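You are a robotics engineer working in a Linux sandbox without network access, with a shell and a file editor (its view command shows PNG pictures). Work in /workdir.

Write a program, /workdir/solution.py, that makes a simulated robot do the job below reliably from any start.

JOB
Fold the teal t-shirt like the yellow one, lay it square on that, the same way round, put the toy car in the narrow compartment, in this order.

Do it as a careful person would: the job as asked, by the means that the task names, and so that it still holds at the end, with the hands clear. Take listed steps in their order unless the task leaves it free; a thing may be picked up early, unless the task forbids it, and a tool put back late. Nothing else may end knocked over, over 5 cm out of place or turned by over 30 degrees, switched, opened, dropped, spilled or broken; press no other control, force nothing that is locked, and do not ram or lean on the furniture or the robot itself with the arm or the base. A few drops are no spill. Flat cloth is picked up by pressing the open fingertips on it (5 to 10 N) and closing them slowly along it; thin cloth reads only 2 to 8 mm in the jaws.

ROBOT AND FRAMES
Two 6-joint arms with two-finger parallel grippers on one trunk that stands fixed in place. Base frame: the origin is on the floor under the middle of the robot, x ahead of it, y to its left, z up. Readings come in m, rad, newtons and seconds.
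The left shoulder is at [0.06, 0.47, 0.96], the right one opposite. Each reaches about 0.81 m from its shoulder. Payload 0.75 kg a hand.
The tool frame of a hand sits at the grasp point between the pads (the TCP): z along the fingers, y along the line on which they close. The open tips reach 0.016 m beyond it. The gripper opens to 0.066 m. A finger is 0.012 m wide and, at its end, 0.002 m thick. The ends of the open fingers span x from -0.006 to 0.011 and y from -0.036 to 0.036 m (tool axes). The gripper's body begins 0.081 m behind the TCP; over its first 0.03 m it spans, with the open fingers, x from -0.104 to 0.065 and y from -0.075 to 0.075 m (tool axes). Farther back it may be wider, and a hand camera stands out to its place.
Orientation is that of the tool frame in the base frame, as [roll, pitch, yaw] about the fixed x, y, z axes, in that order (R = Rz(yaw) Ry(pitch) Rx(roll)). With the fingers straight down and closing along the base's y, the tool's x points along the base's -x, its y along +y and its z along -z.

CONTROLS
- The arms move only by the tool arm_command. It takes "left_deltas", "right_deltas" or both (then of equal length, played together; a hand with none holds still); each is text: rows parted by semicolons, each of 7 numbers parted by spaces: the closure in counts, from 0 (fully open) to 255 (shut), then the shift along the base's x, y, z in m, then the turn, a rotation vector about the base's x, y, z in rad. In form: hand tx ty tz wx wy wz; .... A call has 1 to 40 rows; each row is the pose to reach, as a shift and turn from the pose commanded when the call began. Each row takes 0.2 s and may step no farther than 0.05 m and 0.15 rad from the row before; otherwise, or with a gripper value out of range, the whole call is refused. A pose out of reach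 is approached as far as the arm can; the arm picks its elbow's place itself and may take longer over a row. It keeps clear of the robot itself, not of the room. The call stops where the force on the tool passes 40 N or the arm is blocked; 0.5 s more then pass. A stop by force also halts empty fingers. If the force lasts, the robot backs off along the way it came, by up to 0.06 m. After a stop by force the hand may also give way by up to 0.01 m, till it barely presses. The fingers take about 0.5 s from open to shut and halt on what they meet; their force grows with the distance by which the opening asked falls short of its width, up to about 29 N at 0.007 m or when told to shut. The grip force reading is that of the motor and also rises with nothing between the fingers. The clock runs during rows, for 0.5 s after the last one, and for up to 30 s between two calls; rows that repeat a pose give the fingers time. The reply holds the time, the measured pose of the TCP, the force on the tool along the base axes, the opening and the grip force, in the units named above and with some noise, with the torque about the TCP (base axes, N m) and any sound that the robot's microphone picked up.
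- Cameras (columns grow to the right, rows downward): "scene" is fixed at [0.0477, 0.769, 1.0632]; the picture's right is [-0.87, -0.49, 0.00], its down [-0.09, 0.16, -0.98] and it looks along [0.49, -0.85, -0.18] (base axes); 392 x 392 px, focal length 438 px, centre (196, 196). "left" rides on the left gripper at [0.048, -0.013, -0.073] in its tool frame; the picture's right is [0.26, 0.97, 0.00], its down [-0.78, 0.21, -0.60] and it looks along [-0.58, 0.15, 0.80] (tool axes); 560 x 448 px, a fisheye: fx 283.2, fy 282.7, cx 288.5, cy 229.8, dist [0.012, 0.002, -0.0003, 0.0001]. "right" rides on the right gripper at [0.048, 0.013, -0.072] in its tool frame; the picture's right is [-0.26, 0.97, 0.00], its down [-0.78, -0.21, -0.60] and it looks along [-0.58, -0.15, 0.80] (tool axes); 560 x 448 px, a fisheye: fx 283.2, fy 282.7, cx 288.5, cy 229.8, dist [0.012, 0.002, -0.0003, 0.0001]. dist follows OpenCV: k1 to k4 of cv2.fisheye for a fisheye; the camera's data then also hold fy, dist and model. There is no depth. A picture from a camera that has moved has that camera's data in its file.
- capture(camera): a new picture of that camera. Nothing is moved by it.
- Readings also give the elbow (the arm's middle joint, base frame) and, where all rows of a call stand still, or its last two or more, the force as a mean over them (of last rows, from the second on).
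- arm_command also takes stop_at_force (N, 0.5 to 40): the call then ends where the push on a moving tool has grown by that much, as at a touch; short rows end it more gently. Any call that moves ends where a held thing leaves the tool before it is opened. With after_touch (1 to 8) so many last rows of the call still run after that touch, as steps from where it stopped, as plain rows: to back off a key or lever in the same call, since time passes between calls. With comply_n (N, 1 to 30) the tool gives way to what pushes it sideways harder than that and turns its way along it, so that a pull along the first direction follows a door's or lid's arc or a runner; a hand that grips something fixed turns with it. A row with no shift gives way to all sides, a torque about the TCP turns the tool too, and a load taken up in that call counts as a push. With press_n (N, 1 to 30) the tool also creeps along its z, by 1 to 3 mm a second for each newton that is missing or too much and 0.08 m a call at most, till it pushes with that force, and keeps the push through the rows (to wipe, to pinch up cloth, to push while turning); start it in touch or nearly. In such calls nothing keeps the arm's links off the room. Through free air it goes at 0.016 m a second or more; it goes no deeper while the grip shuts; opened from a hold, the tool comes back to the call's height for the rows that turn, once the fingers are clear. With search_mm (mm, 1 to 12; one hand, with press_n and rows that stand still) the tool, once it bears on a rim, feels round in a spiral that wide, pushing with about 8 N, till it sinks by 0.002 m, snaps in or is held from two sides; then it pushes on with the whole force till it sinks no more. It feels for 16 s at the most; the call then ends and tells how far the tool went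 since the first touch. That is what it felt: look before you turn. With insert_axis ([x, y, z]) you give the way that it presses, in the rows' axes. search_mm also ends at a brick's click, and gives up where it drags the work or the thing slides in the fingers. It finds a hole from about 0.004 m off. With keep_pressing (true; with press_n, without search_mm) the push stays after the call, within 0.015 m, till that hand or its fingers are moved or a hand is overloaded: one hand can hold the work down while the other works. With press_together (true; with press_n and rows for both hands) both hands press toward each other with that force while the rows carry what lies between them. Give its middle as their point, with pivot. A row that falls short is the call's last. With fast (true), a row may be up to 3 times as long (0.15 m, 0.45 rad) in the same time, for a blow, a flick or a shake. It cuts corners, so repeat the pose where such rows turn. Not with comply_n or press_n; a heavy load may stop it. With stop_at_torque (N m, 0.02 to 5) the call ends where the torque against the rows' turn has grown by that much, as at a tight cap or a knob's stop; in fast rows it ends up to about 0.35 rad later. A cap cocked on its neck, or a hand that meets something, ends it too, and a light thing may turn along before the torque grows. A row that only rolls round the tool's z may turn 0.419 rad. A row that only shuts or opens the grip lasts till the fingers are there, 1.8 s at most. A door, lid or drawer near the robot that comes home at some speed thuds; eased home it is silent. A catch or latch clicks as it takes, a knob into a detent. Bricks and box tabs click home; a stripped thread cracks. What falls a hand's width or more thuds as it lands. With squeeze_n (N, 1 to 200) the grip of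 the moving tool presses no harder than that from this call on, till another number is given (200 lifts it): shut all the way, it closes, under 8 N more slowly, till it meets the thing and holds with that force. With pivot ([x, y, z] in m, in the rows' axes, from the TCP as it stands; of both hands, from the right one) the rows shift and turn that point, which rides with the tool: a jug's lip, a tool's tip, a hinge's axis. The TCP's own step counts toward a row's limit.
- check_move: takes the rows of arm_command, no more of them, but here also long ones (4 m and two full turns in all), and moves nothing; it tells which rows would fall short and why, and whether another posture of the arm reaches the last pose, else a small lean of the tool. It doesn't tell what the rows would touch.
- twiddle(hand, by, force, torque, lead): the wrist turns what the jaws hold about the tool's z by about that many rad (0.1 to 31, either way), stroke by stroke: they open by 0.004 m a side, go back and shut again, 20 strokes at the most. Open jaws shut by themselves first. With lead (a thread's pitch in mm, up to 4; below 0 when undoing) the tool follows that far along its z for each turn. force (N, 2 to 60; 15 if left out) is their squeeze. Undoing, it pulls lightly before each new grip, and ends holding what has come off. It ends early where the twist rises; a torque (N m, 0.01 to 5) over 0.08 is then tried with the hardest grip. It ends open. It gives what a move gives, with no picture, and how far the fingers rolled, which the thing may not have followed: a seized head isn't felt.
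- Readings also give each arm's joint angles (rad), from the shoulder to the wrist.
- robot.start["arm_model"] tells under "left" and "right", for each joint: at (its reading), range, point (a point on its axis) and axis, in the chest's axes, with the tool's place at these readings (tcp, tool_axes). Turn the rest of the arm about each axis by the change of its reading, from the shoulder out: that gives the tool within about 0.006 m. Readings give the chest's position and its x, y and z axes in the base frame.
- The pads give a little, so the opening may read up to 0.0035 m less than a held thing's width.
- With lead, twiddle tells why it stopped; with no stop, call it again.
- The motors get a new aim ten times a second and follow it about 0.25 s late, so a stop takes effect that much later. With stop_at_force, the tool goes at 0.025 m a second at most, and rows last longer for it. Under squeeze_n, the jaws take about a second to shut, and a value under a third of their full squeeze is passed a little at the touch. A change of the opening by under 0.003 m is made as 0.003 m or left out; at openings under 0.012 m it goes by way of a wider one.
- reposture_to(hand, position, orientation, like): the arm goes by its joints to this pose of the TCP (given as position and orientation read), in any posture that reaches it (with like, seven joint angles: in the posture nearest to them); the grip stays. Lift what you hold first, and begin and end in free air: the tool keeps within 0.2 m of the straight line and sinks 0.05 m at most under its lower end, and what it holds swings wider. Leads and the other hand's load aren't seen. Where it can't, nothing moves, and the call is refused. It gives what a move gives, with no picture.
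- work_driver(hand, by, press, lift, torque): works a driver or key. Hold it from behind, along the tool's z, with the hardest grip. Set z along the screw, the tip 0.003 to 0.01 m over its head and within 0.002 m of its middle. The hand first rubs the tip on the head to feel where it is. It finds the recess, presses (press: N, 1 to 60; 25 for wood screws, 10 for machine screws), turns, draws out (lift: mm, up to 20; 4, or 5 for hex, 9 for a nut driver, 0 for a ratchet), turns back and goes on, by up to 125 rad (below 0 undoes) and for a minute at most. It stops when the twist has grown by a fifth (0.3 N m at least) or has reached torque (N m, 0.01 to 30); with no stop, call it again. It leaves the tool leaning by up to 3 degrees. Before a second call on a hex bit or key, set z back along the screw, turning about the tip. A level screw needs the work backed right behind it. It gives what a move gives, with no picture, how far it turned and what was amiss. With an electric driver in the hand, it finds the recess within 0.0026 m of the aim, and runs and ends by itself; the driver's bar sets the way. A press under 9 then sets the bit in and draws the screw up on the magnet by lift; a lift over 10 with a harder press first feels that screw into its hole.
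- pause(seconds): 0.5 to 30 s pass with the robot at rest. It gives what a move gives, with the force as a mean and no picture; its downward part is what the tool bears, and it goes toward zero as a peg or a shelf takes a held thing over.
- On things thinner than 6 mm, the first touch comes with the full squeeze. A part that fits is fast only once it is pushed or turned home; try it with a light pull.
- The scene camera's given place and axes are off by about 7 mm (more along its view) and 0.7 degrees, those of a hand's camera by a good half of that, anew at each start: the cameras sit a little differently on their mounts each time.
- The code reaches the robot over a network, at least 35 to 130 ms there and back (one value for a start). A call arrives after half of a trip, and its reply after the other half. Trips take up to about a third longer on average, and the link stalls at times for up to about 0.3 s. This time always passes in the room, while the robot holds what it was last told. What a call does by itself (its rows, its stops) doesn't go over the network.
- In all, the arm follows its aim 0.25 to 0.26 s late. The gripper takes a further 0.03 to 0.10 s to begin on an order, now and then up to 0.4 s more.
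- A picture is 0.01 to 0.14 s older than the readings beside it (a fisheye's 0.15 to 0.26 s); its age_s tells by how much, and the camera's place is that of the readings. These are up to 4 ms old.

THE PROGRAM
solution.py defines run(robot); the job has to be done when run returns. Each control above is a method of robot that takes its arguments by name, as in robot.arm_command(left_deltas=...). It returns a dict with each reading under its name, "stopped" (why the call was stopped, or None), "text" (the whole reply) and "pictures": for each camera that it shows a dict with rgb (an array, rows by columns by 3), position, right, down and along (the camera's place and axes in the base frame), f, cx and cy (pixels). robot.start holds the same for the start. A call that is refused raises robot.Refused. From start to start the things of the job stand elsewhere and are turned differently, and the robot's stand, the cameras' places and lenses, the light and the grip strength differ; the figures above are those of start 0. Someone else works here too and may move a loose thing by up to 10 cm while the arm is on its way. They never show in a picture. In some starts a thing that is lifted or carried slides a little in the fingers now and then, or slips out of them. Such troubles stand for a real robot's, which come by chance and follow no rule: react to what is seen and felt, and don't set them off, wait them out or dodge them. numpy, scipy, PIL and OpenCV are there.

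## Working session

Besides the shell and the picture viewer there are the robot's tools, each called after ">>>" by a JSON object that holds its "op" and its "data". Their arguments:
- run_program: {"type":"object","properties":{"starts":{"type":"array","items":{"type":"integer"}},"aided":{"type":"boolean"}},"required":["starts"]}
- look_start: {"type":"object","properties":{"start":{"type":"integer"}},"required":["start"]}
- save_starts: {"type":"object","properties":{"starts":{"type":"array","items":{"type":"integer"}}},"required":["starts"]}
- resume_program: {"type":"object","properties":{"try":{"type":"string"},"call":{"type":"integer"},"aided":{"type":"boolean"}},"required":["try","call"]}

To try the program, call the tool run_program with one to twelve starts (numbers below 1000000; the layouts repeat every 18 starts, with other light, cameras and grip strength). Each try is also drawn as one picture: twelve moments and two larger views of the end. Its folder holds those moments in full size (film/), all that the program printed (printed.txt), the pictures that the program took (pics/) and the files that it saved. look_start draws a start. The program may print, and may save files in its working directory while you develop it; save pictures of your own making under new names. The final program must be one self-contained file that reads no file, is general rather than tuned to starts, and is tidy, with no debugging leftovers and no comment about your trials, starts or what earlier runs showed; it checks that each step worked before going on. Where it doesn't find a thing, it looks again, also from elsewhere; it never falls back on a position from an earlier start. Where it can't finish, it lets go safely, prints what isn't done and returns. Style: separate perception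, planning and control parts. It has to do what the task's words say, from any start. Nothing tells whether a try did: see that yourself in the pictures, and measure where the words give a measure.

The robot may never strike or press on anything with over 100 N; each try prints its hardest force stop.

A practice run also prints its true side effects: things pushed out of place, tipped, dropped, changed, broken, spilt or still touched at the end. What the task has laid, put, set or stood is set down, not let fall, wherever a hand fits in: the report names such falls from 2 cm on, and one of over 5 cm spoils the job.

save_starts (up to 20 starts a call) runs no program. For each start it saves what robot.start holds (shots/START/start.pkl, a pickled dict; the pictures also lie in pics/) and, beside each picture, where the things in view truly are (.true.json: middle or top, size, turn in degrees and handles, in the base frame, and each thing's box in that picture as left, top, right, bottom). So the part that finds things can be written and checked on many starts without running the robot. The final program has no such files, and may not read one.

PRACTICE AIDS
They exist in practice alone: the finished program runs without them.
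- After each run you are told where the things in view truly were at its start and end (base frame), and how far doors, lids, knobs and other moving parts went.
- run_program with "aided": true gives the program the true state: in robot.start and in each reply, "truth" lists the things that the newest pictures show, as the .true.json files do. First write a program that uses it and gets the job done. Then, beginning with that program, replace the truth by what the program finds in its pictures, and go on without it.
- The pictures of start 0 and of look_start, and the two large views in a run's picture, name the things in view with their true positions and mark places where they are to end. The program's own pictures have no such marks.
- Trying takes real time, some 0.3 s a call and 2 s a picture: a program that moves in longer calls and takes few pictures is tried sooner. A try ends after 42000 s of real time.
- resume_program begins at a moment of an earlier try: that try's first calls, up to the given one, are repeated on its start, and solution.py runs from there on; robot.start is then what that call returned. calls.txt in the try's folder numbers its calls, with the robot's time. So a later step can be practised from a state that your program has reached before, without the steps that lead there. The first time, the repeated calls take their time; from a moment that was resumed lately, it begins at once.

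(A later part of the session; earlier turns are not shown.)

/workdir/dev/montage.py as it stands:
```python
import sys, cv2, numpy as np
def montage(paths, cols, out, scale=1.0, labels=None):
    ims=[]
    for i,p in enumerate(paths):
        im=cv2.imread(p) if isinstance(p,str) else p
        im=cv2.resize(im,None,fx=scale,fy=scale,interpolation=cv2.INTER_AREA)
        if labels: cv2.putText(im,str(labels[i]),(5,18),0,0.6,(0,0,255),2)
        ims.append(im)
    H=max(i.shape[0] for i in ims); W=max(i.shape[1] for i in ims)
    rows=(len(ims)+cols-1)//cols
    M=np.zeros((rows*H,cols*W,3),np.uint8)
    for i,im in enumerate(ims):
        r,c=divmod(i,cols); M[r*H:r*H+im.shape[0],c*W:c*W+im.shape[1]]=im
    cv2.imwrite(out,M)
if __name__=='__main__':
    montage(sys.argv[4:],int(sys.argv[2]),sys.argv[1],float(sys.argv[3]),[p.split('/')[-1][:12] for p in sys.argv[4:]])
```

```bash
cd /workdir; cat src/b2_things.py src/b3_shirt.py; ls runs | tail -30; df -h /workdir | tail -1
```

```text
# =====================================================================================
# Perception: the things on the table
# =====================================================================================

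class Block(namedtuple("Block", "centre yaw size top")):
    """An upright block; its first size is measured along `yaw`."""

    def local(self, points):
        return (np.asarray(points)[..., :2] - self.centre) @ np.c_[along(self.yaw), perp(along(self.yaw))]

    def distance(self, points):
        """How far points lie outside of its outline, seen from above."""
        beyond = np.abs(self.local(points)) - np.asarray(self.size) / 2
        return np.linalg.norm(np.maximum(beyond, 0), axis=-1) + np.minimum(beyond.max(-1), 0)

    def at(self, offsets):
        """The places that lie so far ahead and to the left of its middle."""
        return self.centre + np.asarray(offsets) @ np.array([along(self.yaw), perp(along(self.yaw))])

    def corners(self):
        return self.at(np.array([(1, 1), (1, -1), (-1, -1), (-1, 1)]) * self.size / 2)

    def outline(self):
        return np.linspace(self.corners(), np.roll(self.corners(), 1, 0), 24).reshape(-1, 2)

    def offset(self, other):
        """How far its corners lie from those of another block, at most."""
        return np.linalg.norm(self.corners() - other.corners(), axis=1).max()

    def carried(self, old, new):
        """Where this block is once the block `old`, which holds it, has become `new`."""
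        return self._replace(centre=new.at(old.local(self.centre)), yaw=self.yaw + new.yaw - old.yaw)

    def facing(self, direction):
        """The same block, with the one of its four yaws that is nearest to the direction."""
        quarters = int(np.round(wrap(direction - self.yaw) / (np.pi / 2)))
        size = np.asarray(self.size)[::-1] if quarters % 2 else self.size
        return self._replace(yaw=wrap(self.yaw + quarters * np.pi / 2), size=size)


COLOURS = {     # bounds on log(red / green) and log(blue / green), the table being grey
    "teal": (-3.0, -0.3, -0.08, 0.28),
    "pink": (0.15, 0.62, 0.055, 0.4),
    "red": (0.62, 3.0, -0.06, 0.3),
    "yellow": (-0.1, 0.22, -3.0, -0.33),
}


def coloured(view, name):
    red, blue = np.log(view.colour[..., 0] / view.colour[..., 1]), np.log(view.colour[..., 2] / view.colour[..., 1])
    low_red, high_red, low_blue, high_blue = COLOURS[name]
    return (low_red < red) & (red < high_red) & (low_blue < blue) & (blue < high_blue)


class Plan:
    """A map of a level plane, seen from above."""

    def __init__(self, z, low=(0.1, -0.75), high=(1.1, 0.7), cell=0.004):
        self.low, self.cell = np.array(low, float), cell
        x, y = np.meshgrid(np.arange(low[0], high[0], cell), np.arange(low[1], high[1], cell))
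        self.points = np.dstack([x, y, np.full_like(x, z)])

    def places(self, pixels):
        return self.low + np.asarray(pixels) * self.cell

    def pixels(self, places):
        return (np.asarray(places)[..., :2] - self.low) / self.cell

    def blend(self, views, image_of):
        """The mean of the views' images on this plane, steep and near views counting most."""
        total, weights = 0.0, 0.0
        for view in views:
            pixels = view.project(self.points)
            steepness = (view.p[2] - self.points[..., 2]) / np.linalg.norm(self.points - view.p, axis=2)
            weight = (sample(~view.hidden, pixels) > 0.99) * np.maximum(steepness, 0) ** 4
            total, weights = total + weight * sample(image_of(view), pixels), weights + weight
        return total / np.maximum(weights, 1e-6), weights > 0.01

    def filled(self, outline):
        mask = np.zeros(self.points.shape[:2], np.uint8)
        return cv2.fillPoly(mask, [np.int32(np.round(self.pixels(outline)))], 1)

    def patches(self, mask, least_area):
        """The outlines of the mask's patches, the largest first."""
        outlines = cv2.findContours(mask.astype(np.uint8), cv2.RETR_EXTERNAL, cv2.CHAIN_APPROX_NONE)[0]
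        return [self.places(outline[:, 0]) for outline in sorted(outlines, key=cv2.contourArea, reverse=True)
                if cv2.contourArea(outline) * self.cell ** 2 > least_area]


def block_around(points, top):
    centre, size, angle = cv2.minAreaRect(np.float32(points))
    return Block(np.array(centre), rad(angle), np.array(size), top)


def coloured_patches(views, names, top, least_area):
    """The outlines of the patches that show these colours at a height."""
    plan = Plan(top)
    share, _ = plan.blend(views, lambda view: sum(coloured(view, name) for name in names))
    return plan.patches(cv2.morphologyEx((share > 0.55).astype(np.uint8), cv2.MORPH_CLOSE, disc(3)), least_area)


def coloured_blocks(views, names, top, least_area):
    return [block_around(outline, top) for outline in coloured_patches(views, names, top, least_area)]


def outline_rays(view, names, near, bottom):
    """The rays along the outline of the coloured thing that the rough block `near` stands for."""
    mask = sum(coloured(view, name) for name in names).astype(np.uint8)
    mask = cv2.morphologyEx(cv2.morphologyEx(mask, cv2.MORPH_CLOSE, disc(2)), cv2.MORPH_OPEN, disc(1))
    outlines = cv2.findContours(mask, cv2.RETR_EXTERNAL, cv2.CHAIN_APPROX_NONE)[0]
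    pixels = np.concatenate([outline[:, 0] for outline in outlines if len(outline) > 30] + [np.zeros((0, 2))]) + 0.5
    rays = view.rays(pixels)
    pixels = pixels[(rays[:, 2] < -0.3) & (np.abs(block_misfit(near, bottom, view.p, rays)) < 0.02)]
    if len(pixels) < 20:
        return np.zeros((0, 3))
    hull = cv2.convexHull(np.float32(view.on_plane(pixels, near.top)[:, :2]))
    depth = np.array([cv2.pointPolygonTest(hull, tuple(p), True) for p in view.on_plane(pixels, near.top)[:, :2]])
    visible = cv2.erode((~view.hidden).astype(np.uint8), disc(3), borderValue=0)
    return view.rays(spread(pixels[(depth < 0.003) & (sample(visible, pixels) > 0.5)], 80))


def block_misfit(block, bottom, origin, rays):
    """How far rays pass outside of a block."""
    heights = np.linspace(bottom, block.top, 5)[:, None]
    places = origin + rays * ((heights - origin[2]) / np.minimum(rays[:, 2], -0.01))[..., None]
    return block.distance(places).min(0) * np.abs(rays[:, 2])


def fit_block(views, names, guess, bottom=TABLE_Z):
    """The block whose outline fits the coloured thing's in all the views."""
    outlines = [(view.p, outline_rays(view, names, guess, bottom)) for view in views]
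    if sum(len(rays) for _, rays in outlines) < 30:
        return guess
    x = start = np.r_[guess.centre, guess.yaw, guess.size, guess.top]
    leeway = np.array([0.02, 0.02, 0.3, 0.02, 0.02, 0.002])

    def residuals(x, scale):
        block = Block(x[:2], x[2], x[3:5], x[5])
        misfits = np.concatenate([block_misfit(block, bottom, *outline) for outline in outlines])
        return np.r_[0.3 * softened(misfits / scale), (x - start) / leeway]

    for scale in (0.006, 0.002):
        x = least_squares(residuals, x, args=(scale,), x_scale=leeway, max_nfev=20).x
    return Block(x[:2], x[2], x[3:5], x[5])


def star_centre(views, outline, height):
    """The middle of the white print on the shirt within this outline, or None."""
    plan = Plan(height, outline.min(0) - 0.02, outline.max(0) + 0.02, 0.002)
    white, _ = plan.blend(views, lambda view: (np.abs(np.log(view.colour / view.colour[..., 1:2])).max(2) < 0.2)
                          & (view.colour[..., 1] > 0.6))
    stars = plan.patches((white > 0.5) & (cv2.erode(plan.filled(outline), disc(6)) > 0), 0.0001)
    return stars[0].mean(0) if stars else None


BOX_HEIGHT, COMPARTMENT_FLOOR, PILE_HEIGHT, PACKET_HEIGHT, CAR_HEIGHT = 0.068, 0.03, 0.042, 0.025, 0.03
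CAR_BODY, CAR_SIZE = (0.067, 0.024), (0.074, 0.041)


def find_pile(views):
    """The yellow shirt, its yaw pointing to its collar."""
    top = TABLE_Z + PILE_HEIGHT
    blocks = coloured_blocks(views, ["yellow"], top, 0.015)
    if not blocks:
        return None
    steep = sorted(views, key=lambda view: unit(np.append(blocks[0].centre, top) - view.p)[2])
    pile = fit_block(steep[:3], ["yellow"], blocks[0], top - 0.012)
    star = star_centre(views, pile.corners(), top)
    return None if star is None else pile.facing(heading(pile.centre - star))


def find_box(views, pile):
    """The box that the pile lies in, its yaw pointing from its narrow compartment to the pile."""
    top = TABLE_Z + BOX_HEIGHT
    filled = [block for block in coloured_blocks(views, ["pink", "yellow", "teal"], top, 0.03)
              if block.distance(pile.centre) < 0]
    walls = [patch for patch in coloured_patches(views, ["pink"], top, 0.0005)
             if filled and filled[0].distance(patch.mean(0)) < 0]
    if not walls:
        return None
    box = fit_block(views, ["pink"], fit_block(views, ["pink"], block_around(np.concatenate(walls), top)))
    lengthwise = along(box.yaw + np.argmax(box.size) * np.pi / 2)
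    return box.facing(heading(lengthwise * np.sign(lengthwise @ along(pile.yaw))))


def find_compartment(views, box, pile):
    """The narrow compartment: it lies between the box's end and the bright top of the divider."""
    plan = Plan(box.top, box.centre - 0.2, box.centre + 0.2, 0.002)
    brightness, seen = plan.blend(views, lambda view: view.colour[..., 2] * coloured(view, "pink"))
    local = box.local(plan.points)
    inside = seen & (np.abs(local[..., 1]) < 0.4 * box.size[1])
    widths = 2 * box.local(pile.centre)[0] + np.arange(-0.016, 0.025, 0.002)
    profile = np.array([brightness[inside & (np.abs(local[..., 0] + box.size[0] / 2 - width) < 0.0015)].mean()
                        for width in widths])
    width = widths[np.argmax(profile - ndimage.grey_opening(profile, 7))]
    return Block(box.at(((width - box.size[0]) / 2, 0)), box.yaw, np.array([width, box.size[1]]) - 0.006, box.top)


def find_car(views, floor=0.0):
    """The red thing of the toy car's size that stands at this height, its yaw pointing along it."""
    cars = []
    for block in coloured_blocks(views, ["red"], TABLE_Z + floor + CAR_HEIGHT, 0.0008):
        block = fit_block(views, ["red"], block, TABLE_Z + floor + 0.008)
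        cars.append(block.facing(block.yaw + np.argmax(block.size) * np.pi / 2))
    car = min(cars, key=lambda car: dist(car.size, CAR_BODY), default=None)
    return car._replace(size=np.array(CAR_SIZE)) if car and dist(car.size, CAR_BODY) < 0.022 else None


def not_bare(view):
    """Where the picture shows something other than the plain table top."""
    shade = np.log(view.colour)
    contrast = cv2.morphologyEx(cv2.GaussianBlur(shade, (0, 0), 1.0), cv2.MORPH_GRADIENT, disc(3)).max(2)
    return ((np.abs(shade - shade[..., 1:2]).max(2) > 0.1) | (np.abs(shade[..., 1]) > 0.45)
            | (contrast > max(0.12, 2 * np.median(contrast))))


class Room:
    """A map of how far places on the table lie from all things but those of the job."""

    def __init__(self, views, table, things):
        self.plan = Plan(TABLE_Z + 0.01, (table.near + 0.02, -0.7), (table.far - 0.02, table.left - 0.02))
        share, seen = self.plan.blend(views, not_bare)
        apart = np.min([thing.distance(self.plan.points) for thing in things], 0) > 0.025
        taken = (((share > 0.5) | ~seen) & apart).astype(np.uint8)
        for operation, radius in ((cv2.MORPH_CLOSE, 5), (cv2.MORPH_OPEN, 3), (cv2.MORPH_CLOSE, 12)):
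            taken = cv2.morphologyEx(taken, operation, disc(radius))
        self.clearance = ndimage.distance_transform_edt(taken == 0)

    def at(self, places):
        cells = self.plan.pixels(places).T[::-1]
        return ndimage.map_coordinates(self.clearance, cells, order=1, mode="nearest") * self.plan.cell
# =====================================================================================
# Perception: the teal shirt
# =====================================================================================

Corner = namedtuple("Corner", "place inward sharpness")


class Shirt(namedtuple("Shirt", "outline z star whole views")):
    """The lying shirt: its outline (counter-clockwise, a point every 2 mm) and that line's height, the middle of
    its print if that shows, whether all of the outline was in sight, and the pictures that it was found in."""

    def block(self, direction):
        return block_around(self.outline, TABLE_Z).facing(direction)

    def corners(self, side=0.03):
        """The outline's jutting corners; `sharpness` is the angle by which the outline turns there."""
        steps, outline = int(side / 0.002), self.outline
        before, after = outline - np.roll(outline, steps, 0), np.roll(outline, -steps, 0) - outline
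        turn = wrap(np.arctan2(after[:, 1], after[:, 0]) - np.arctan2(before[:, 1], before[:, 0]))
        peaks = (turn == ndimage.maximum_filter1d(turn, 2 * steps, mode="wrap")) & (turn > rad(30))
        return [Corner(outline[i], unit(unit(after[i]) - unit(before[i])), turn[i]) for i in np.nonzero(peaks)[0]]

    def corner_near(self, place):
        near = [c for c in self.corners(0.024) if c.sharpness > rad(45) and dist(c.place, place) < 0.035]
        return min(near, key=lambda c: dist(c.place, place), default=None)

    def nearest(self, place):
        return self.outline[np.argmin(np.linalg.norm(self.outline - place, axis=1))]

    def sides(self, block, ahead):
        """Its left and its right edge, so far ahead of the middle of its block."""
        local = block.local(self.outline)
        across = local[np.abs(local[:, 0] - ahead) < 0.005, 1]
        return block.at([(ahead, across.max()), (ahead, across.min())])


def find_shirt(views, height):
    """The shirt whose edges lie at this height over the table, or None."""
    z = TABLE_Z + height
    plan = Plan(z, (0.1, -0.55), (0.95, 0.7), 0.002)
    share, seen = plan.blend(views, lambda view: coloured(view, "teal"))
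    outlines = plan.patches(cv2.morphologyEx((share > 0.7).astype(np.uint8), cv2.MORPH_CLOSE, disc(2)), 0.006)
    if not outlines:
        return None
    outline = outlines[0] if cv2.contourArea(np.float32(outlines[0]), True) > 0 else outlines[0][::-1]
    outline = ndimage.gaussian_filter1d(outline, 1.0, axis=0, mode="wrap")
    run = np.r_[0, np.cumsum(np.linalg.norm(np.roll(outline, -1, 0) - outline, axis=1))]
    outline = np.c_[tuple(np.interp(np.arange(0, run[-1], 0.002), run[:-1], line, period=run[-1])
                          for line in outline.T)]
    rim = cv2.dilate(plan.filled(outline), disc(4)) - cv2.erode(plan.filled(outline), disc(1))
    return Shirt(outline, z, star_centre(views, outline, z), bool(seen[rim > 0].all()), list(views))


PACKET_SIZE, STAR_TO_COLLAR, CREASE_LENGTH = np.array([0.195, 0.18]), 0.111, 0.04


def creased_area(shirt, packet):
    """The area of the dark creases on the folded shirt's chest, in the view that shows most of it."""
    plan = Plan(shirt.z, packet.centre - 0.15, packet.centre + 0.15, 0.001)
    chest = cv2.erode(plan.filled(shirt.outline), disc(14)) > 0
    chest &= packet.local(plan.points)[..., 0] < packet.local(shirt.star)[0] + 0.048
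    cloths = [plan.blend([view], lambda view: coloured(view, "teal"))[0] > 0.5 for view in shirt.views]
    best = np.argmax([cloth[chest].sum() for cloth in cloths])
    cloth = cv2.erode(cloths[best].astype(np.uint8), disc(3)) > 0
    light = plan.blend([shirt.views[best]], lambda view: view.rgb[..., 1])[0]
    light = np.log(cv2.GaussianBlur(light.astype(np.float32), (0, 0), 1.3) + 4)
    dark = cv2.morphologyEx(np.where(cloth, light, np.median(light[cloth])), cv2.MORPH_BLACKHAT, disc(6))
    return np.sum(dark[cloth & chest] > 0.14) * plan.cell ** 2


def sticking_out(shirt, packet):
    """How far a part juts from either side of the folded shirt."""
    edges = np.abs([packet.local(shirt.sides(packet, share * packet.size[0]))[:, 1]
                    for share in np.linspace(-0.45, 0.45, 19)])
    return (edges.max(0) - np.percentile(edges, 65, axis=0)).max()


def packet_fault(shirt, packet, leeway):
    """What keeps the folded shirt from being neat, or None."""
    if shirt.star is None:
        return "its front is not on top"
    star = packet.local(shirt.star)
    faults = {"it is not of the yellow one's size": np.abs(packet.size - PACKET_SIZE).max() - 0.02,
              "its collar is tucked in": star[0] + STAR_TO_COLLAR - packet.size[0] / 2 - 0.015,
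              "its collar is off the middle": abs(star[1]) - 0.02,
              "a part of it sticks out": sticking_out(shirt, packet) - 0.014,
              "it is creased": creased_area(shirt, packet) / CREASE_LENGTH - 0.006}
    worst = max(faults, key=faults.get)
    return worst if faults[worst] > leeway else None


def hanging_ends(views, holder):
    """The ends of the hanging shirt, the lowest first: for each, its middle 2 cm above its tip."""
    offsets = np.arange(-0.14, 0.141, 0.004)
    heights = np.arange(holder[2] - 0.5, holder[2] - 0.15, 0.004)
    space = np.stack(np.meshgrid(holder[0] + offsets, holder[1] + offsets, heights, indexing="ij"), -1)
    possible, witnesses = np.ones(space.shape[:3], bool), np.zeros(space.shape[:3])
    for view in views:
        pixels = view.project(space.reshape(-1, len(heights), 3))
        teal = cv2.dilate(coloured(view, "teal").astype(np.uint8), disc(1))
        teal, seen = (sample(image, pixels).reshape(possible.shape) > 0.5 for image in (teal, ~view.hidden))
        possible &= teal | ~seen
        witnesses += teal
    labels, count = ndimage.label(possible & (witnesses >= 2))
    if not count:
        return []
    cloth = labels == 1 + np.argmax(np.bincount(labels.ravel())[1:])
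    underside = np.where(cloth.any(2), cloth.argmax(2), len(heights))
    ends = []
    for level in range(underside.min(), underside.min() + 12):
        lobes = ndimage.label(underside <= level + 5, np.ones((3, 3)))[0]
        for lobe in np.unique(lobes[underside == level]):
            if underside[lobes == lobe].min() == level:
                ends.append(np.append(space[lobes == lobe, 0, :2].mean(0), heights[0] + 0.004 * level + 0.016))
    return ends


# The shirt's pattern: across from its middle line, and up from its hem.
HEM_CORNER, ARMPIT, SLEEVE_TIP, SHOULDER = np.array([(0.135, 0.0), (0.146, 0.217), (0.231, 0.272), (0.128, 0.332)])
SLEEVE = [ARMPIT, (0.182, 0.202), SLEEVE_TIP, SHOULDER]
COLLAR = [(0.056, 0.368), (0.05, 0.376), (0.025, 0.364), (0.0, 0.362)]
MIRROR = np.array([-1.0, 1.0])


def stitched(corners):
    """Points every 6 mm along a line through the corners."""
    corners = np.array(corners, float)
    return np.concatenate([np.linspace(a, b, int(dist(a, b) / 0.006) + 1, endpoint=False)
                           for a, b in zip(corners, corners[1:])])


OPEN_SIDE = stitched([(0.0, 0.0), HEM_CORNER] + SLEEVE + COLLAR)
OPEN_TOP = stitched([(0.142, 0.14)] + SLEEVE + COLLAR + [MIRROR * p for p in COLLAR[-2::-1] + [SHOULDER]])


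class Lie(namedtuple("Lie", "origin angle fit")):
    """How the pattern lies on the table, and the share of it that the outline bears out."""

    def axes(self):
        return np.array([along(self.angle), perp(along(self.angle))])

    def table(self, points):
        return self.origin + np.asarray(points) @ self.axes()

    def pattern(self, places):
        return (np.asarray(places)[..., :2] - self.origin) @ self.axes().T


def fit_pattern(shirt, part, tip=SLEEVE_TIP):
    """Where a part of the pattern fits the shirt's outline best; `tip` is a corner of that part."""
    tree = cKDTree(shirt.outline)

    def gaps(x):
        return tree.query(Lie(x[:2], x[2], 0).table(part))[0]

    tries = [np.append(corner.place - Lie(0.0, angle, 0).table(tip), angle)
             for corner in shirt.corners() for angle in rad(np.arange(0, 360, 6))]
    tries.sort(key=lambda x: np.minimum(gaps(x), 0.025).sum())
    fits = [minimize(lambda x: np.log1p((gaps(x) / 0.005) ** 2).sum(), x, method="Nelder-Mead",
                     options={"initial_simplex": x + np.r_[np.zeros((1, 3)), np.diag([0.01, 0.01, 0.06])],
                              "xatol": 3e-4, "fatol": 0.1}) for x in tries[:4]]
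    if not fits:
        return Lie(np.zeros(2), 0.0, 0.0)
    x = min(fits, key=lambda fit: fit.fun).x
    return Lie(x[:2], wrap(x[2]), float(np.mean(gaps(x) < 0.012)))


def open_sleeves(shirt):
    """A place on the upper edge of the sleeve that lies flat to the left of the collar, if there is one."""
    lie = fit_pattern(shirt, OPEN_TOP * MIRROR, SLEEVE_TIP * MIRROR)
    if lie.fit < max(0.85, fit_pattern(shirt, OPEN_TOP).fit - 0.02):
        return []
    tip, shoulder, armpit = lie.table(MIRROR * [SLEEVE_TIP, SHOULDER, ARMPIT])
    return [Corner(shirt.nearest(0.65 * tip + 0.35 * shoulder), unit(armpit - tip), np.pi / 2)]


def folded_edge(shirt, lie):
    """How far from the middle line the side opposite the open one ends, from the hem to the shoulder."""
    points = lie.pattern(shirt.outline)
    return np.array([-points[np.abs(points[:, 1] - up) < 0.004, 0].min(initial=0.0)
                     for up in np.linspace(0.03, 0.32, 16)])
056_start81
056_start83
056_start85
056_start86
057_start78
058_start78
059_start87
059_start88
059_start89
059_start90
059_start91
059_start92
059_start93
059_start94
059_start95
059_start96
059_start97
059_start98
060_start100
060_start101
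060_start102
060_start103
060_start104
060_start105
060_start106
060_start107
060_start108
060_start109
060_start110
060_start99
/dev/vda        252G  8.8G   73G  11% /
```

```bash
cd /workdir; grep -n "NOTE" runs/060_start106/log.txt | cut -c1-190 | head -90
```

```text
1:NOTE CLOCK 05:48:40 2
2:NOTE STEP survey after call 2 t=2.8 real=2
35:NOTE calibrate [0.2333 0.8987 0.567 ]
36:NOTE find_pile c=[ 0.458 -0.105] yaw=1 size=[0.178 0.16 ]
37:NOTE find_car c=[ 0.398 -0.31 ] yaw=65 size=[0.074 0.041]
38:NOTE find_box c=[ 0.431 -0.104] yaw=-0 size=[0.308 0.209]
39:NOTE find_shirt n=16 shot=15 c=[0.461 0.351] yaw=6 size=[0.194 0.212] star=None whole=True
40:NOTE find_compartment c=[ 0.308 -0.103] yaw=-0 size=[0.056 0.203]
41:NOTE STEP spread after call 34 t=34.7 real=129
45:NOTE find_shirt n=1 shot=16 c=[0.461 0.349] yaw=6 size=[0.194 0.215] star=None whole=True
48:NOTE find_shirt n=2 shot=17 c=[0.461 0.349] yaw=6 size=[0.194 0.215] star=None whole=True
52:NOTE find_car c=[ 0.398 -0.309] yaw=64 size=[0.074 0.041]
53:NOTE parking_place c=[ 0.289 -0.308] yaw=150 size=[0.074 0.041]
56:NOTE find_car c=[ 0.397 -0.311] yaw=64 size=[0.074 0.041]
60:NOTE SHUT {'right': (0.0269, [0.394, -0.309, 0.757])}
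67:NOTE find_car c=[ 0.288 -0.309] yaw=150 size=[0.074 0.041]
68:NOTE parking_place c=[ 0.289 -0.308] yaw=150 size=[0.074 0.041]
73:NOTE find_box c=[ 0.429 -0.102] yaw=0 size=[0.307 0.212]
77:NOTE SHUT {'right': (0.0027, [0.274, -0.102, 0.784])}
85:NOTE find_box c=[ 0.534 -0.227] yaw=1 size=[0.308 0.213]
89:NOTE find_shirt n=1 shot=25 c=[0.461 0.349] yaw=6 size=[0.193 0.216] star=None whole=True
92:NOTE find_shirt n=2 shot=26 c=[0.461 0.349] yaw=6 size=[0.194 0.215] star=None whole=True
93:NOTE fit_pattern [0.635 0.568] 122 fit=0.50
94:NOTE fit_pattern [0.213 0.218] -44 fit=0.50
95:NOTE open_sleeves []
96:NOTE corner_to_lift (array([0.377, 0.447]), 77)
101:NOTE SHUT {'left': (0.0046, [0.384, 0.434, 0.741])}
106:NOTE hanging_ends ([[0.426, 0.06, 0.934], [0.42, 0.118, 0.938]], array([0.417, 0.118, 1.338]))
107:NOTE free_approach -35
110:NOTE SHUT {'right': (0.0019, [0.434, 0.063, 0.925])}
117:NOTE find_shirt n=1 shot=29 c=[0.425 0.204] yaw=0 size=[0.294 0.404] star=[0.4022 0.2201] whole=False
118:NOTE fit_pattern [0.217 0.061] -50 fit=1.00
122:NOTE SHUT {'left': (0.0044, [0.535, 0.204, 0.741])}
130:NOTE STEP fold_side after call 109 t=182.4 real=673
134:NOTE find_shirt n=1 shot=30 c=[0.425 0.134] yaw=-0 size=[0.298 0.387] star=None whole=False
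137:NOTE find_shirt n=2 shot=31 c=[0.421 0.134] yaw=-2 size=[0.302 0.382] star=None whole=True
138:NOTE fit_pattern [ 0.347 -0.048] 1 fit=1.00
139:NOTE folded_edge [62 64 65 64 63 62 63 64 63 63 61 61 62 63 65 64]
143:NOTE SHUT {'left': (0.0038, [0.545, 0.233, 0.74])}
147:NOTE SHUT {'right': (0.0042, [0.466, -0.036, 0.743])}
154:NOTE STEP fold_across after call 125 t=215.0 real=857
158:NOTE find_shirt n=1 shot=32 c=[0.352 0.133] yaw=0 size=[0.148 0.381] star=None whole=True
161:NOTE find_shirt n=2 shot=33 c=[0.352 0.133] yaw=0 size=[0.148 0.38 ] star=None whole=True
166:NOTE STEP fold_across after call 136 t=239.1 real=955
169:NOTE find_shirt n=1 shot=34 c=[0.447 0.136] yaw=-13 size=[0.381 0.147] star=None whole=True
172:NOTE find_shirt n=2 shot=35 c=[0.447 0.136] yaw=-13 size=[0.382 0.147] star=None whole=True
181:NOTE SCOOP {'left': (0.0042, [0.337, 0.212, 0.747]), 'right': (0.005, [0.316, 0.114, 0.747])}
185:NOTE DROP collar_flip ['left'] 2
187:NOTE PRINT Trouble in fold_across: a hand was opened for practice
193:NOTE STEP fold_across after call 158 t=272.6 real=1117
197:NOTE find_shirt n=1 shot=36 c=[0.43  0.126] yaw=-4 size=[0.351 0.159] star=None whole=False
200:NOTE find_shirt n=2 shot=37 c=[0.421 0.137] yaw=1 size=[0.375 0.158] star=None whole=False
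203:NOTE find_shirt n=3 shot=38 c=[0.421 0.137] yaw=1 size=[0.375 0.159] star=None whole=False
206:NOTE find_shirt n=4 shot=39 c=[0.421 0.138] yaw=1 size=[0.375 0.158] star=None whole=False
209:NOTE find_shirt n=5 shot=40 c=[0.421 0.137] yaw=1 size=[0.375 0.158] star=None whole=False
218:NOTE SCOOP {'left': (0.0053, [0.301, 0.19, 0.748]), 'right': (0.0048, [0.3, 0.079, 0.747])}
225:NOTE STEP lay_on_pile after call 181 t=312.8 real=1301
229:NOTE find_shirt n=1 shot=41 c=[0.479 0.121] yaw=-1 size=[0.194 0.19 ] star=[0.4645 0.1153] whole=False
232:NOTE find_shirt n=2 shot=42 c=[0.48  0.122] yaw=-1 size=[0.193 0.192] star=[0.4642 0.1151] whole=True
233:NOTE packet_fault None size=[0.193 0.192] star=[-0.015 -0.007] out=0.004 creases=0
239:NOTE find_box c=[ 0.534 -0.228] yaw=1 size=[0.307 0.212]
240:NOTE find_pile c=[ 0.561 -0.227] yaw=1 size=[0.18  0.162]
241:NOTE find_compartment c=[ 0.41  -0.231] yaw=1 size=[0.055 0.203]
242:NOTE box_for_laying c=[ 0.4  -0.23] yaw=15 size=[0.308 0.209]
245:NOTE find_car c=[ 0.288 -0.31 ] yaw=150 size=[0.074 0.041]
246:NOTE parking_place c=[0.293 0.064] yaw=90 size=[0.074 0.041]
249:NOTE find_car c=[ 0.288 -0.309] yaw=151 size=[0.074 0.041]
253:NOTE SHUT {'right': (0.0269, [0.288, -0.306, 0.757])}
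261:NOTE find_car c=[0.299 0.062] yaw=91 size=[0.074 0.041]
262:NOTE parking_place c=[0.297 0.064] yaw=0 size=[0.074 0.041]
267:NOTE SHUT {'right': (0.0027, [0.379, -0.232, 0.784])}
271:NOTE STEP lay_on_pile after call 219 t=381.6 real=1349
275:NOTE find_shirt n=1 shot=48 c=[0.482 0.121] yaw=2 size=[0.195 0.192] star=[0.4615 0.1166] whole=True
278:NOTE find_shirt n=2 shot=49 c=[0.482 0.121] yaw=2 size=[0.194 0.191] star=[0.4617 0.1167] whole=True
279:NOTE packet_fault None size=[0.194 0.191] star=[-0.021 -0.004] out=0.005 creases=0
285:NOTE find_box c=[ 0.4   -0.232] yaw=15 size=[0.308 0.212]
286:NOTE find_pile c=[ 0.428 -0.224] yaw=14 size=[0.179 0.161]
287:NOTE find_compartment c=[ 0.284 -0.264] yaw=15 size=[0.061 0.203]
288:NOTE box_for_laying c=[ 0.4   -0.232] yaw=15 size=[0.308 0.209]
297:NOTE SCOOP {'left': (0.0071, [0.498, 0.173, 0.748]), 'right': (0.0067, [0.502, 0.067, 0.748])}
304:NOTE STEP check_pile after call 241 t=426.0 real=1607
308:NOTE find_shirt n=1 shot=52 c=[ 0.423 -0.212] yaw=19 size=[0.2   0.183] star=[ 0.4122 -0.213 ] whole=False
311:NOTE find_shirt n=2 shot=53 c=[ 0.423 -0.213] yaw=19 size=[0.199 0.183] star=[ 0.4123 -0.2134] whole=False
314:NOTE find_shirt n=3 shot=54 c=[ 0.423 -0.211] yaw=18 size=[0.2   0.182] star=[ 0.4123 -0.2131] whole=False
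317:NOTE find_shirt n=4 shot=55 c=[ 0.422 -0.212] yaw=20 size=[0.199 0.183] star=[ 0.412  -0.2128] whole=False
320:NOTE find_shirt n=5 shot=56 c=[ 0.422 -0.212] yaw=19 size=[0.199 0.182] star=[ 0.412  -0.2125] whole=False
321:NOTE packet_fault it is creased size=[0.199 0.182] star=[-0.01   0.003] out=0.003 creases=378
322:NOTE PRINT The shirt is folded anew: it is creased
323:NOTE STEP spread after call 257 t=449.2 real=1624
326:NOTE find_shirt n=1 shot=57 c=[ 0.438 -0.214] yaw=19 size=[0.233 0.212] star=[ 0.4257 -0.2162] whole=True
```

```bash
cd /workdir; cat dev/h.py; ls dev; ls shots | tr '\n' ' '; cat dev/t_car.py | head -40
```

```text
import sys,os,glob,pickle,time
sys.path.insert(0,'/workdir/dev')
for _f in sorted(glob.glob(os.environ.get('SRC','/workdir/src')+'/*.py')): exec(compile(open(_f).read(),_f,'exec'),globals())
np.set_printoptions(suppress=True,linewidth=200,precision=4)
from montage import montage
d=np.radians
MODEL=pickle.load(open('/workdir/shots/0/start.pkl','rb'))['arm_model']
T0=time.time(); STATES={}; SHOTS=[]
def log(*a):
    with open('log.txt','a') as f: print(*a,file=f)
def key(reply): return (round(reply['time_s'],1),)+tuple(np.round(reply['left_position'],2))+tuple(np.round(reply['right_position'],2))
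def trace(b,paths):
    o=b.reply
    for h in paths:
        P=b.pose(h)
        log(f"  t={o['time_s']:.1f} ({time.time()-T0:.0f}s) {h} tip={P.tip.round(4)} e={((P.tip-b.aim[h].tip)*1000).round(1)} eR={np.degrees(rotvec(P.R@b.aim[h].R.T)).round(1)} w={b.width[h]} gf={b.grip_force[h]} F={o[h+'_wrist_force']}",(o['stopped'] or '')[:90], 'SHORT '+o['text'][o['text'].find('short')-60:][:200] if 'short' in o['text'] else '')
    STATES[o['time_s']]=dict(sent=dict(b.sent),aim=dict(b.aim),lag=dict(b.lag),opening=dict(b.opening),read=dict(b.read))
    pickle.dump({t:{k:{h:tuple(v) if isinstance(v,tuple) else v for h,v in x.items()} for k,x in s.items()} for t,s in STATES.items()},open('states.pkl','wb'))
def startno(): return int(os.getcwd().split('start')[-1])
def body(robot,cal=True):
    b=Body(robot,robot.start.get('arm_model') or MODEL); s=startno()
    if cal:
        f=f'/workdir/cal/{s}.pkl'
        X=pickle.load(open(f if os.path.exists(f) else f'/workdir/runs/004_start{s}/cal.pkl','rb'))[0]
        for h in HANDS: b.arms[h].errors=X[h]; b.restart(h)
    t=robot.start['time_s']
    if t>0:
        for f in sorted(glob.glob(f'/workdir/runs/*_start{s}/states.pkl'))[::-1]:
            S=pickle.load(open(f,'rb')); ts=[x for x in S if x<=t+0.15]
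            if ts and t-max(ts)<4 and all(dist(S[max(ts)]['read'][h][0],b.read[h].tip)<0.003 for h in HANDS):
                x=S[max(ts)]; b.lag=x['lag']; b.opening=x['opening']; b.sent={h:Pose(*x['sent'][h]) for h in HANDS}; b.aim={h:Pose(*x['aim'][h]) for h in HANDS}; log('state from',f,max(ts)); break
        for h in HANDS: b.holding[h]=b.opening[h]==SHUT and b.width[h]>0.001
    return b
def shot(b,h,settle=True):
    if settle and h!='scene': b.take(b.robot.pause(seconds=0.5))
    o=b.robot.capture(camera=h); pic=o['pictures'][h]
    rec=dict(side=h,pic=pic,truth=o.get('truth'),read={k:tuple(v) for k,v in b.read.items()},w=dict(b.width),errors=b.arms[h].errors.copy() if h in HANDS else None)
    SHOTS.append(rec); pickle.dump(SHOTS,open('log.pkl','wb'))
    for t in o.get('truth') or []:
        if t['name'].startswith('teal'): log('  shot',len(SHOTS)-1,h,'truth',t.get('own_corners'),t.get('neck'),t.get('lies_open'),t.get('top_z'))
    return rec
def teal(rec):
    for t in rec['truth'] or []:
        if t['name'].startswith('teal'): return t
def fit(b,h,tip,yaw,free=True):
    a=b.arms[h]; tip=np.array(tip,float); best=None
    for lean in d(np.arange(0,50 if tip[2]<0.85 else 90,2.5)):
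        P=Pose(tip,tool_axes(yaw,lean,a.bearing(tip) if free else yaw)); m=a.margin(P)
        if m>0.15: return P
        if best is None or m>best[0]: best=(m,P)
    log('LOW margin',h,tip,best[0]); return best[1]
def pinch(b,h,xy,yaw,opening=0.035,force=8,rows=6,lift=0.03,R=None,z=0):
    a=b.arms[h]
    if R is None:
        best=None
        for lean in d(np.arange(0,50,2.5)):
            s=1 if np.cos(yaw-a.bearing(xy))>0 else -1
            R=tool_axes(yaw,s*lean); m=min(a.margin(Pose(above(xy,k),R)) for k in (-0.01,0.06))
            if best is None or m>best[0]: best=(m,R)
            if m>0.15: break
        R=best[1]
    b.travel(opening=opening,**{h:Pose(above(xy,0.07+z),R)})
    b.move(step=0.02,**{h:Pose(above(xy,0.022+z),R)})
    e=b.pose(h).tip-b.aim[h].tip; e[2]=0
    depth=force*a.radius(xy)**2/310
    b.move(step=0.008,**{h:Pose(above(xy,z-depth)-e,R)})
    b.set_opening([h],SHUT,rows)
    if lift: b.move(step=0.015,**{h:Pose(above(xy,lift+z),R)})
    b.holding[h]=b.width[h]>EMPTY_WIDTH
    log('PINCH',h,xy,b.width[h],b.grip_force[h]); return b.holding[h]
def cam_of(rec):
    c=Camera(rec['pic'])
    if rec['side'] in HANDS:
        a=Arm(MODEL[rec['side']],np.array([0,0,0.96])); a.errors=rec['errors']; r=Pose(*rec['read'][rec['side']]); t=a.true_pose(r); M=t.R@r.R.T
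        c.p=t.tip+M@(c.p+c.R@a.errors[15:18]-r.tip); c.R=M@c.R@rot(a.errors[12:15])
    return c
def sync(b):
    for h,s in zip(HANDS,(1,-1)):
        P=Pose(np.array([0.36,0.3*s,1.08]),tool_axes(0))
        b.take(b.robot.reposture_to(hand=h,position=tcp(P).tolist(),orientation=Rotation.from_matrix(P.R).as_euler('xyz').tolist()))
        b.sent[h]=P; b.aim[h]=b.pose(h)
def look(b,*pts,h='left',yaw=0):
    for p in pts:
        b.travel(opening=0.066,**{h:fit(b,h,p,d(yaw))}); r=shot(b,h)
    return r
PARK=Pose(np.array([0.3,-0.25,1.0]),tool_axes(d(30)))
def slide(b,h,p,q,yaw,turn,force=6,opening=0.066,z=0.003):
    a=b.arms[h]; p=np.array(p,float); q=np.array(q,float)
    b.travel(opening=opening,**{h:Pose(above(p,0.06),tool_axes(yaw))})
    dep=lambda x: z-force*a.radius(x)**2/310
    b.move(step=0.012,**{h:Pose(above(p,dep(p)),tool_axes(yaw))})
    b.move(step=0.02,turn=0.08,**{h:Pose(above(q,dep(q)),tool_axes(yaw+turn))})
    b.move(**{h:Pose(above(q,0.07),tool_axes(yaw+turn))})
def release(b,hands,opening=0.03,up=0.08):
    b.set_opening(hands,opening); b.move(**{h:Pose(b.aim[h].tip+UP*up,b.aim[h].R) for h in hands})
def pinch_R(b,h,xy,yaw):
    a=b.arms[h]; best=None
    for lean in d(np.arange(0,50,2.5)):
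        s=1 if np.cos(yaw-a.bearing(xy))>0 else -1
        R=tool_axes(yaw,s*lean); m=min(a.margin(Pose(above(xy,k),R)) for k in (-0.01,0.06))
        if best is None or m>best[0]: best=(m,R)
        if m>0.15: break
    if best[0]<0.05: log('LOW pinch',h,xy,best[0])
    return best[1]
def pinch2(b,opening=0.03,force=7,rows=5,lift=0.02,**T):
    """T: hand -> (xy,yaw) or (xy,R)"""
    R={h:pinch_R(b,h,*T[h]) if np.ndim(T[h][1])==0 else T[h][1] for h in T}; P=lambda z,e=None:{h:Pose(above(T[h][0],z[h] if isinstance(z,dict) else z)-(e[h] if e else 0),R[h]) for h in T}
    b.travel(opening=opening,**P(0.075)); b.move(step=0.02,**P(0.025))
    e={h:b.pose(h).tip-b.aim[h].tip for h in T}
    for h in T: e[h][:2]+=along(b.arms[h].bearing(T[h][0]))*0.02*max(b.arms[h].radius(T[h][0])-0.4,0)
    b.move(step=0.009,**P({h:0.002-force*b.arms[h].radius(T[h][0])**2/310 for h in T},e))
    b.set_opening(list(T),SHUT,rows)
    at={h:b.pose(h).tip for h in T}
    if lift: b.move(step=0.015,**P(lift))
    for h in T: b.holding[h]=b.width[h]>EMPTY_WIDTH; log('PINCH',h,T[h][0],'at',at[h],b.width[h],b.grip_force[h])
DEBUG={}
def view(b,h,settle=True):
    r=shot(b,h,settle); v=View(r['pic'],b.arms[h],b.read[h]); v.truth=r['truth']; return v
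def view_of(r):
    a=Arm(MODEL[r['side']],np.array([0,0,0.96])); a.errors=r['errors']; return View(r['pic'],a,Pose(*r['read'][r['side']]))
SURVEY=[((0.36,0.30,1.12),0,0,0),((0.44,0.42,1.05),60,0,0),((0.42,0.38,1.0),20,25,-90),((0.40,0.25,1.0),-20,25,90),((0.34,0.2,0.92),-10,0,0),((0.42,0.26,1.10),-80,0,0),((0.56,0.25,1.08),-150,22,-25),((0.52,0.22,1.05),-30,15,-25)]
class W: pass
def setup(robot):
    """body + world; surveys at time 0, else loads the world of an earlier run of this start"""
    s=startno(); f=f'/workdir/cal/{s}.pkl'; g=f'/workdir/cal/w{s}.pkl'; w=W()
    if robot.start['time_s']==0:
        b=body(robot,os.path.exists(g)); sync(b)
        if not os.path.exists(g):
            V=[]
            for p,yaw,lean,to in SURVEY:
                b.travel(**{h:Pose(np.array(p)*[1,k,1],tool_axes(d(yaw*k),d(lean),d(to*k))) for h,k in zip(HANDS,(1,-1))})
                V+=[view(b,'left'),view(b,'right',False)]
            sent=dict(b.sent); T=calibrate(V,[b.arms[h] for h in HANDS])
            for h in HANDS: b.aim[h]=b.pose(h)
            pile=find_pile(V); box=find_box(V,pile)
            X=dict(table=T,pile=pile,box=box,comp=find_compartment(V,box),car=find_car(V),lid=find_lid(V,box))
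            pickle.dump(({h:b.arms[h].errors for h in HANDS},tuple(T)),open(f,'wb')); pickle.dump({k:v and tuple(v) for k,v in X.items()},open(g,'wb'))
            os.rename('log.pkl','survey.pkl'); SHOTS.clear()
    else: b=body(robot)
    for k,v in pickle.load(open(g,'rb')).items(): setattr(w,k,v and (Table if k=='table' else Block)(*v))
    c=w.box.corners(); w.x0=w.table.near; w.y0=max(-0.05,c[:,1].max()+0.04 if c[np.argmax(c[:,1]),0]<w.x0+0.38 else -1)
    log('NOTE world',w.table,w.y0)
    return b,w
def runno(): return int(os.path.basename(os.getcwd())[:3])
def see(b,target,yaws=(-25,20),height=0.45,h='left'):
    V=[]
    for y in yaws:
        b.travel(opening=0.066,**{h:viewing(b.arms[h],np.array(target)+perp(along(0))*y*0.002,height,d(y))}); V.append(view(b,h))
    return V
def press_depth(b,h,xy,force): return force*b.arms[h].radius(xy)**2/310
def pinchp(b,opening=0.03,force=7,rows=5,lift=0.02,**P):
    """P: hand -> Pose on the cloth"""
    up=lambda z,e=None:{h:Pose(P[h].tip+UP*(z[h] if isinstance(z,dict) else z)-(e[h] if e else 0),P[h].R) for h in P}
    b.travel(opening=opening,**up(0.075)); b.move(step=0.02,**up(0.025))
    e={h:b.pose(h).tip-b.aim[h].tip for h in P}
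    for h in P: e[h][:2]+=along(b.arms[h].bearing(P[h].tip))*0.02*max(b.arms[h].radius(P[h].tip)-0.4,0)
    b.move(step=0.009,**up({h:0.002-press_depth(b,h,P[h].tip,force) for h in P},e))
    b.set_opening(list(P),SHUT,rows)
    at={h:b.pose(h).tip for h in P}
    if lift: b.move(step=0.015,**up(lift))
    for h in P: b.holding[h]=b.width[h]>EMPTY_WIDTH; log('PINCH',h,P[h].tip,'at',at[h],b.width[h],b.grip_force[h])
    return all(b.holding[h] for h in P)
def wait(b,s): b.take(b.robot.pause(seconds=s)); b.check_holds()
def mark(b,name): log('NOTE MARK',name,'t=',b.reply['time_s'],f'real {time.time()-T0:.0f}')
__pycache__
b56.sh
b59.sh
b60.sh
ba.py
base.py
benches.pkl
build.sh
crop.py
dry.py
ed.py
exp1.py
fric.py
g.sh
h.py
last.sh
layouts.py
lies
lines.py
m0.png
m12.png
m6.png
montage.py
ms.png
mv.py
necks0.pkl
necks1.pkl
ov.py
packets.py
packs.pkl
pairs
pick.py
queue.txt
raw.py
runviews.py
show.py
sol.py
src055
src056
src059
src_old
steps.py
steps2.py
steps3.py
steps4.py
t.png
t1.png
t_b.py
t_cal.py
t_car.py
t_col.py
t_hem.py
t_kin.py
t_lies.py
t_lies2.py
t_m.py
t_m2.py
t_neck.py
t_neck2.py
t_neck3.py
t_o.py
t_os.py
t_pack.py
t_pack2.py
t_pack3.py
t_pair.py
t_plan.py
t_r.py
t_r2.py
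t_span.py
t_strip.py
t_tab.py
t_th.py
t_w.py
t_w2.py
t_x.py
t_y.py
t_z.py
tail.py
top.py
tv.py
u.png
v.sh
viz.py
0 1 10 11 12 13 14 15 16 17 2 3 4 5 6 7 8 9 import glob,re,pickle,numpy as np,os
for d in sorted(glob.glob('/workdir/runs/0[45]*_start*')):
    if not os.path.exists(d+'/log.pkl'): continue
    L=open(d+'/log.txt').read().splitlines(); S=None
    for i,l in enumerate(L):
        if ' carry_car ' in l:
            blk=L[i:i+14]
            sh=[x for x in blk if x.startswith('  shot')]; su=[x for x in blk if 'NOTE SHUT' in x]
            if not sh or not su: continue
            n=int(sh[0].split()[1])
            if S is None: S=pickle.load(open(d+'/log.pkl','rb'))
            if n>=len(S): continue
            T=[t for t in S[n]['truth'] or [] if t['name']=='toy car']
            g=eval(su[0][10:]); h=list(g)[0]; w,p=g[h]
            if not T: print(d[-12:],h,w,p); continue
            t=T[0]; c=np.array(t['centre']); a=np.radians(t['yaw'])
            e=np.array(p[:2])-c[:2]
            print(d[-12:],h,w,p,'along %.1f across %.1f'%(1000*e@[np.cos(a),np.sin(a)],1000*e@[-np.sin(a),np.cos(a)]), 'SLIP' if any('left the tool' in x for x in blk) else '')
```

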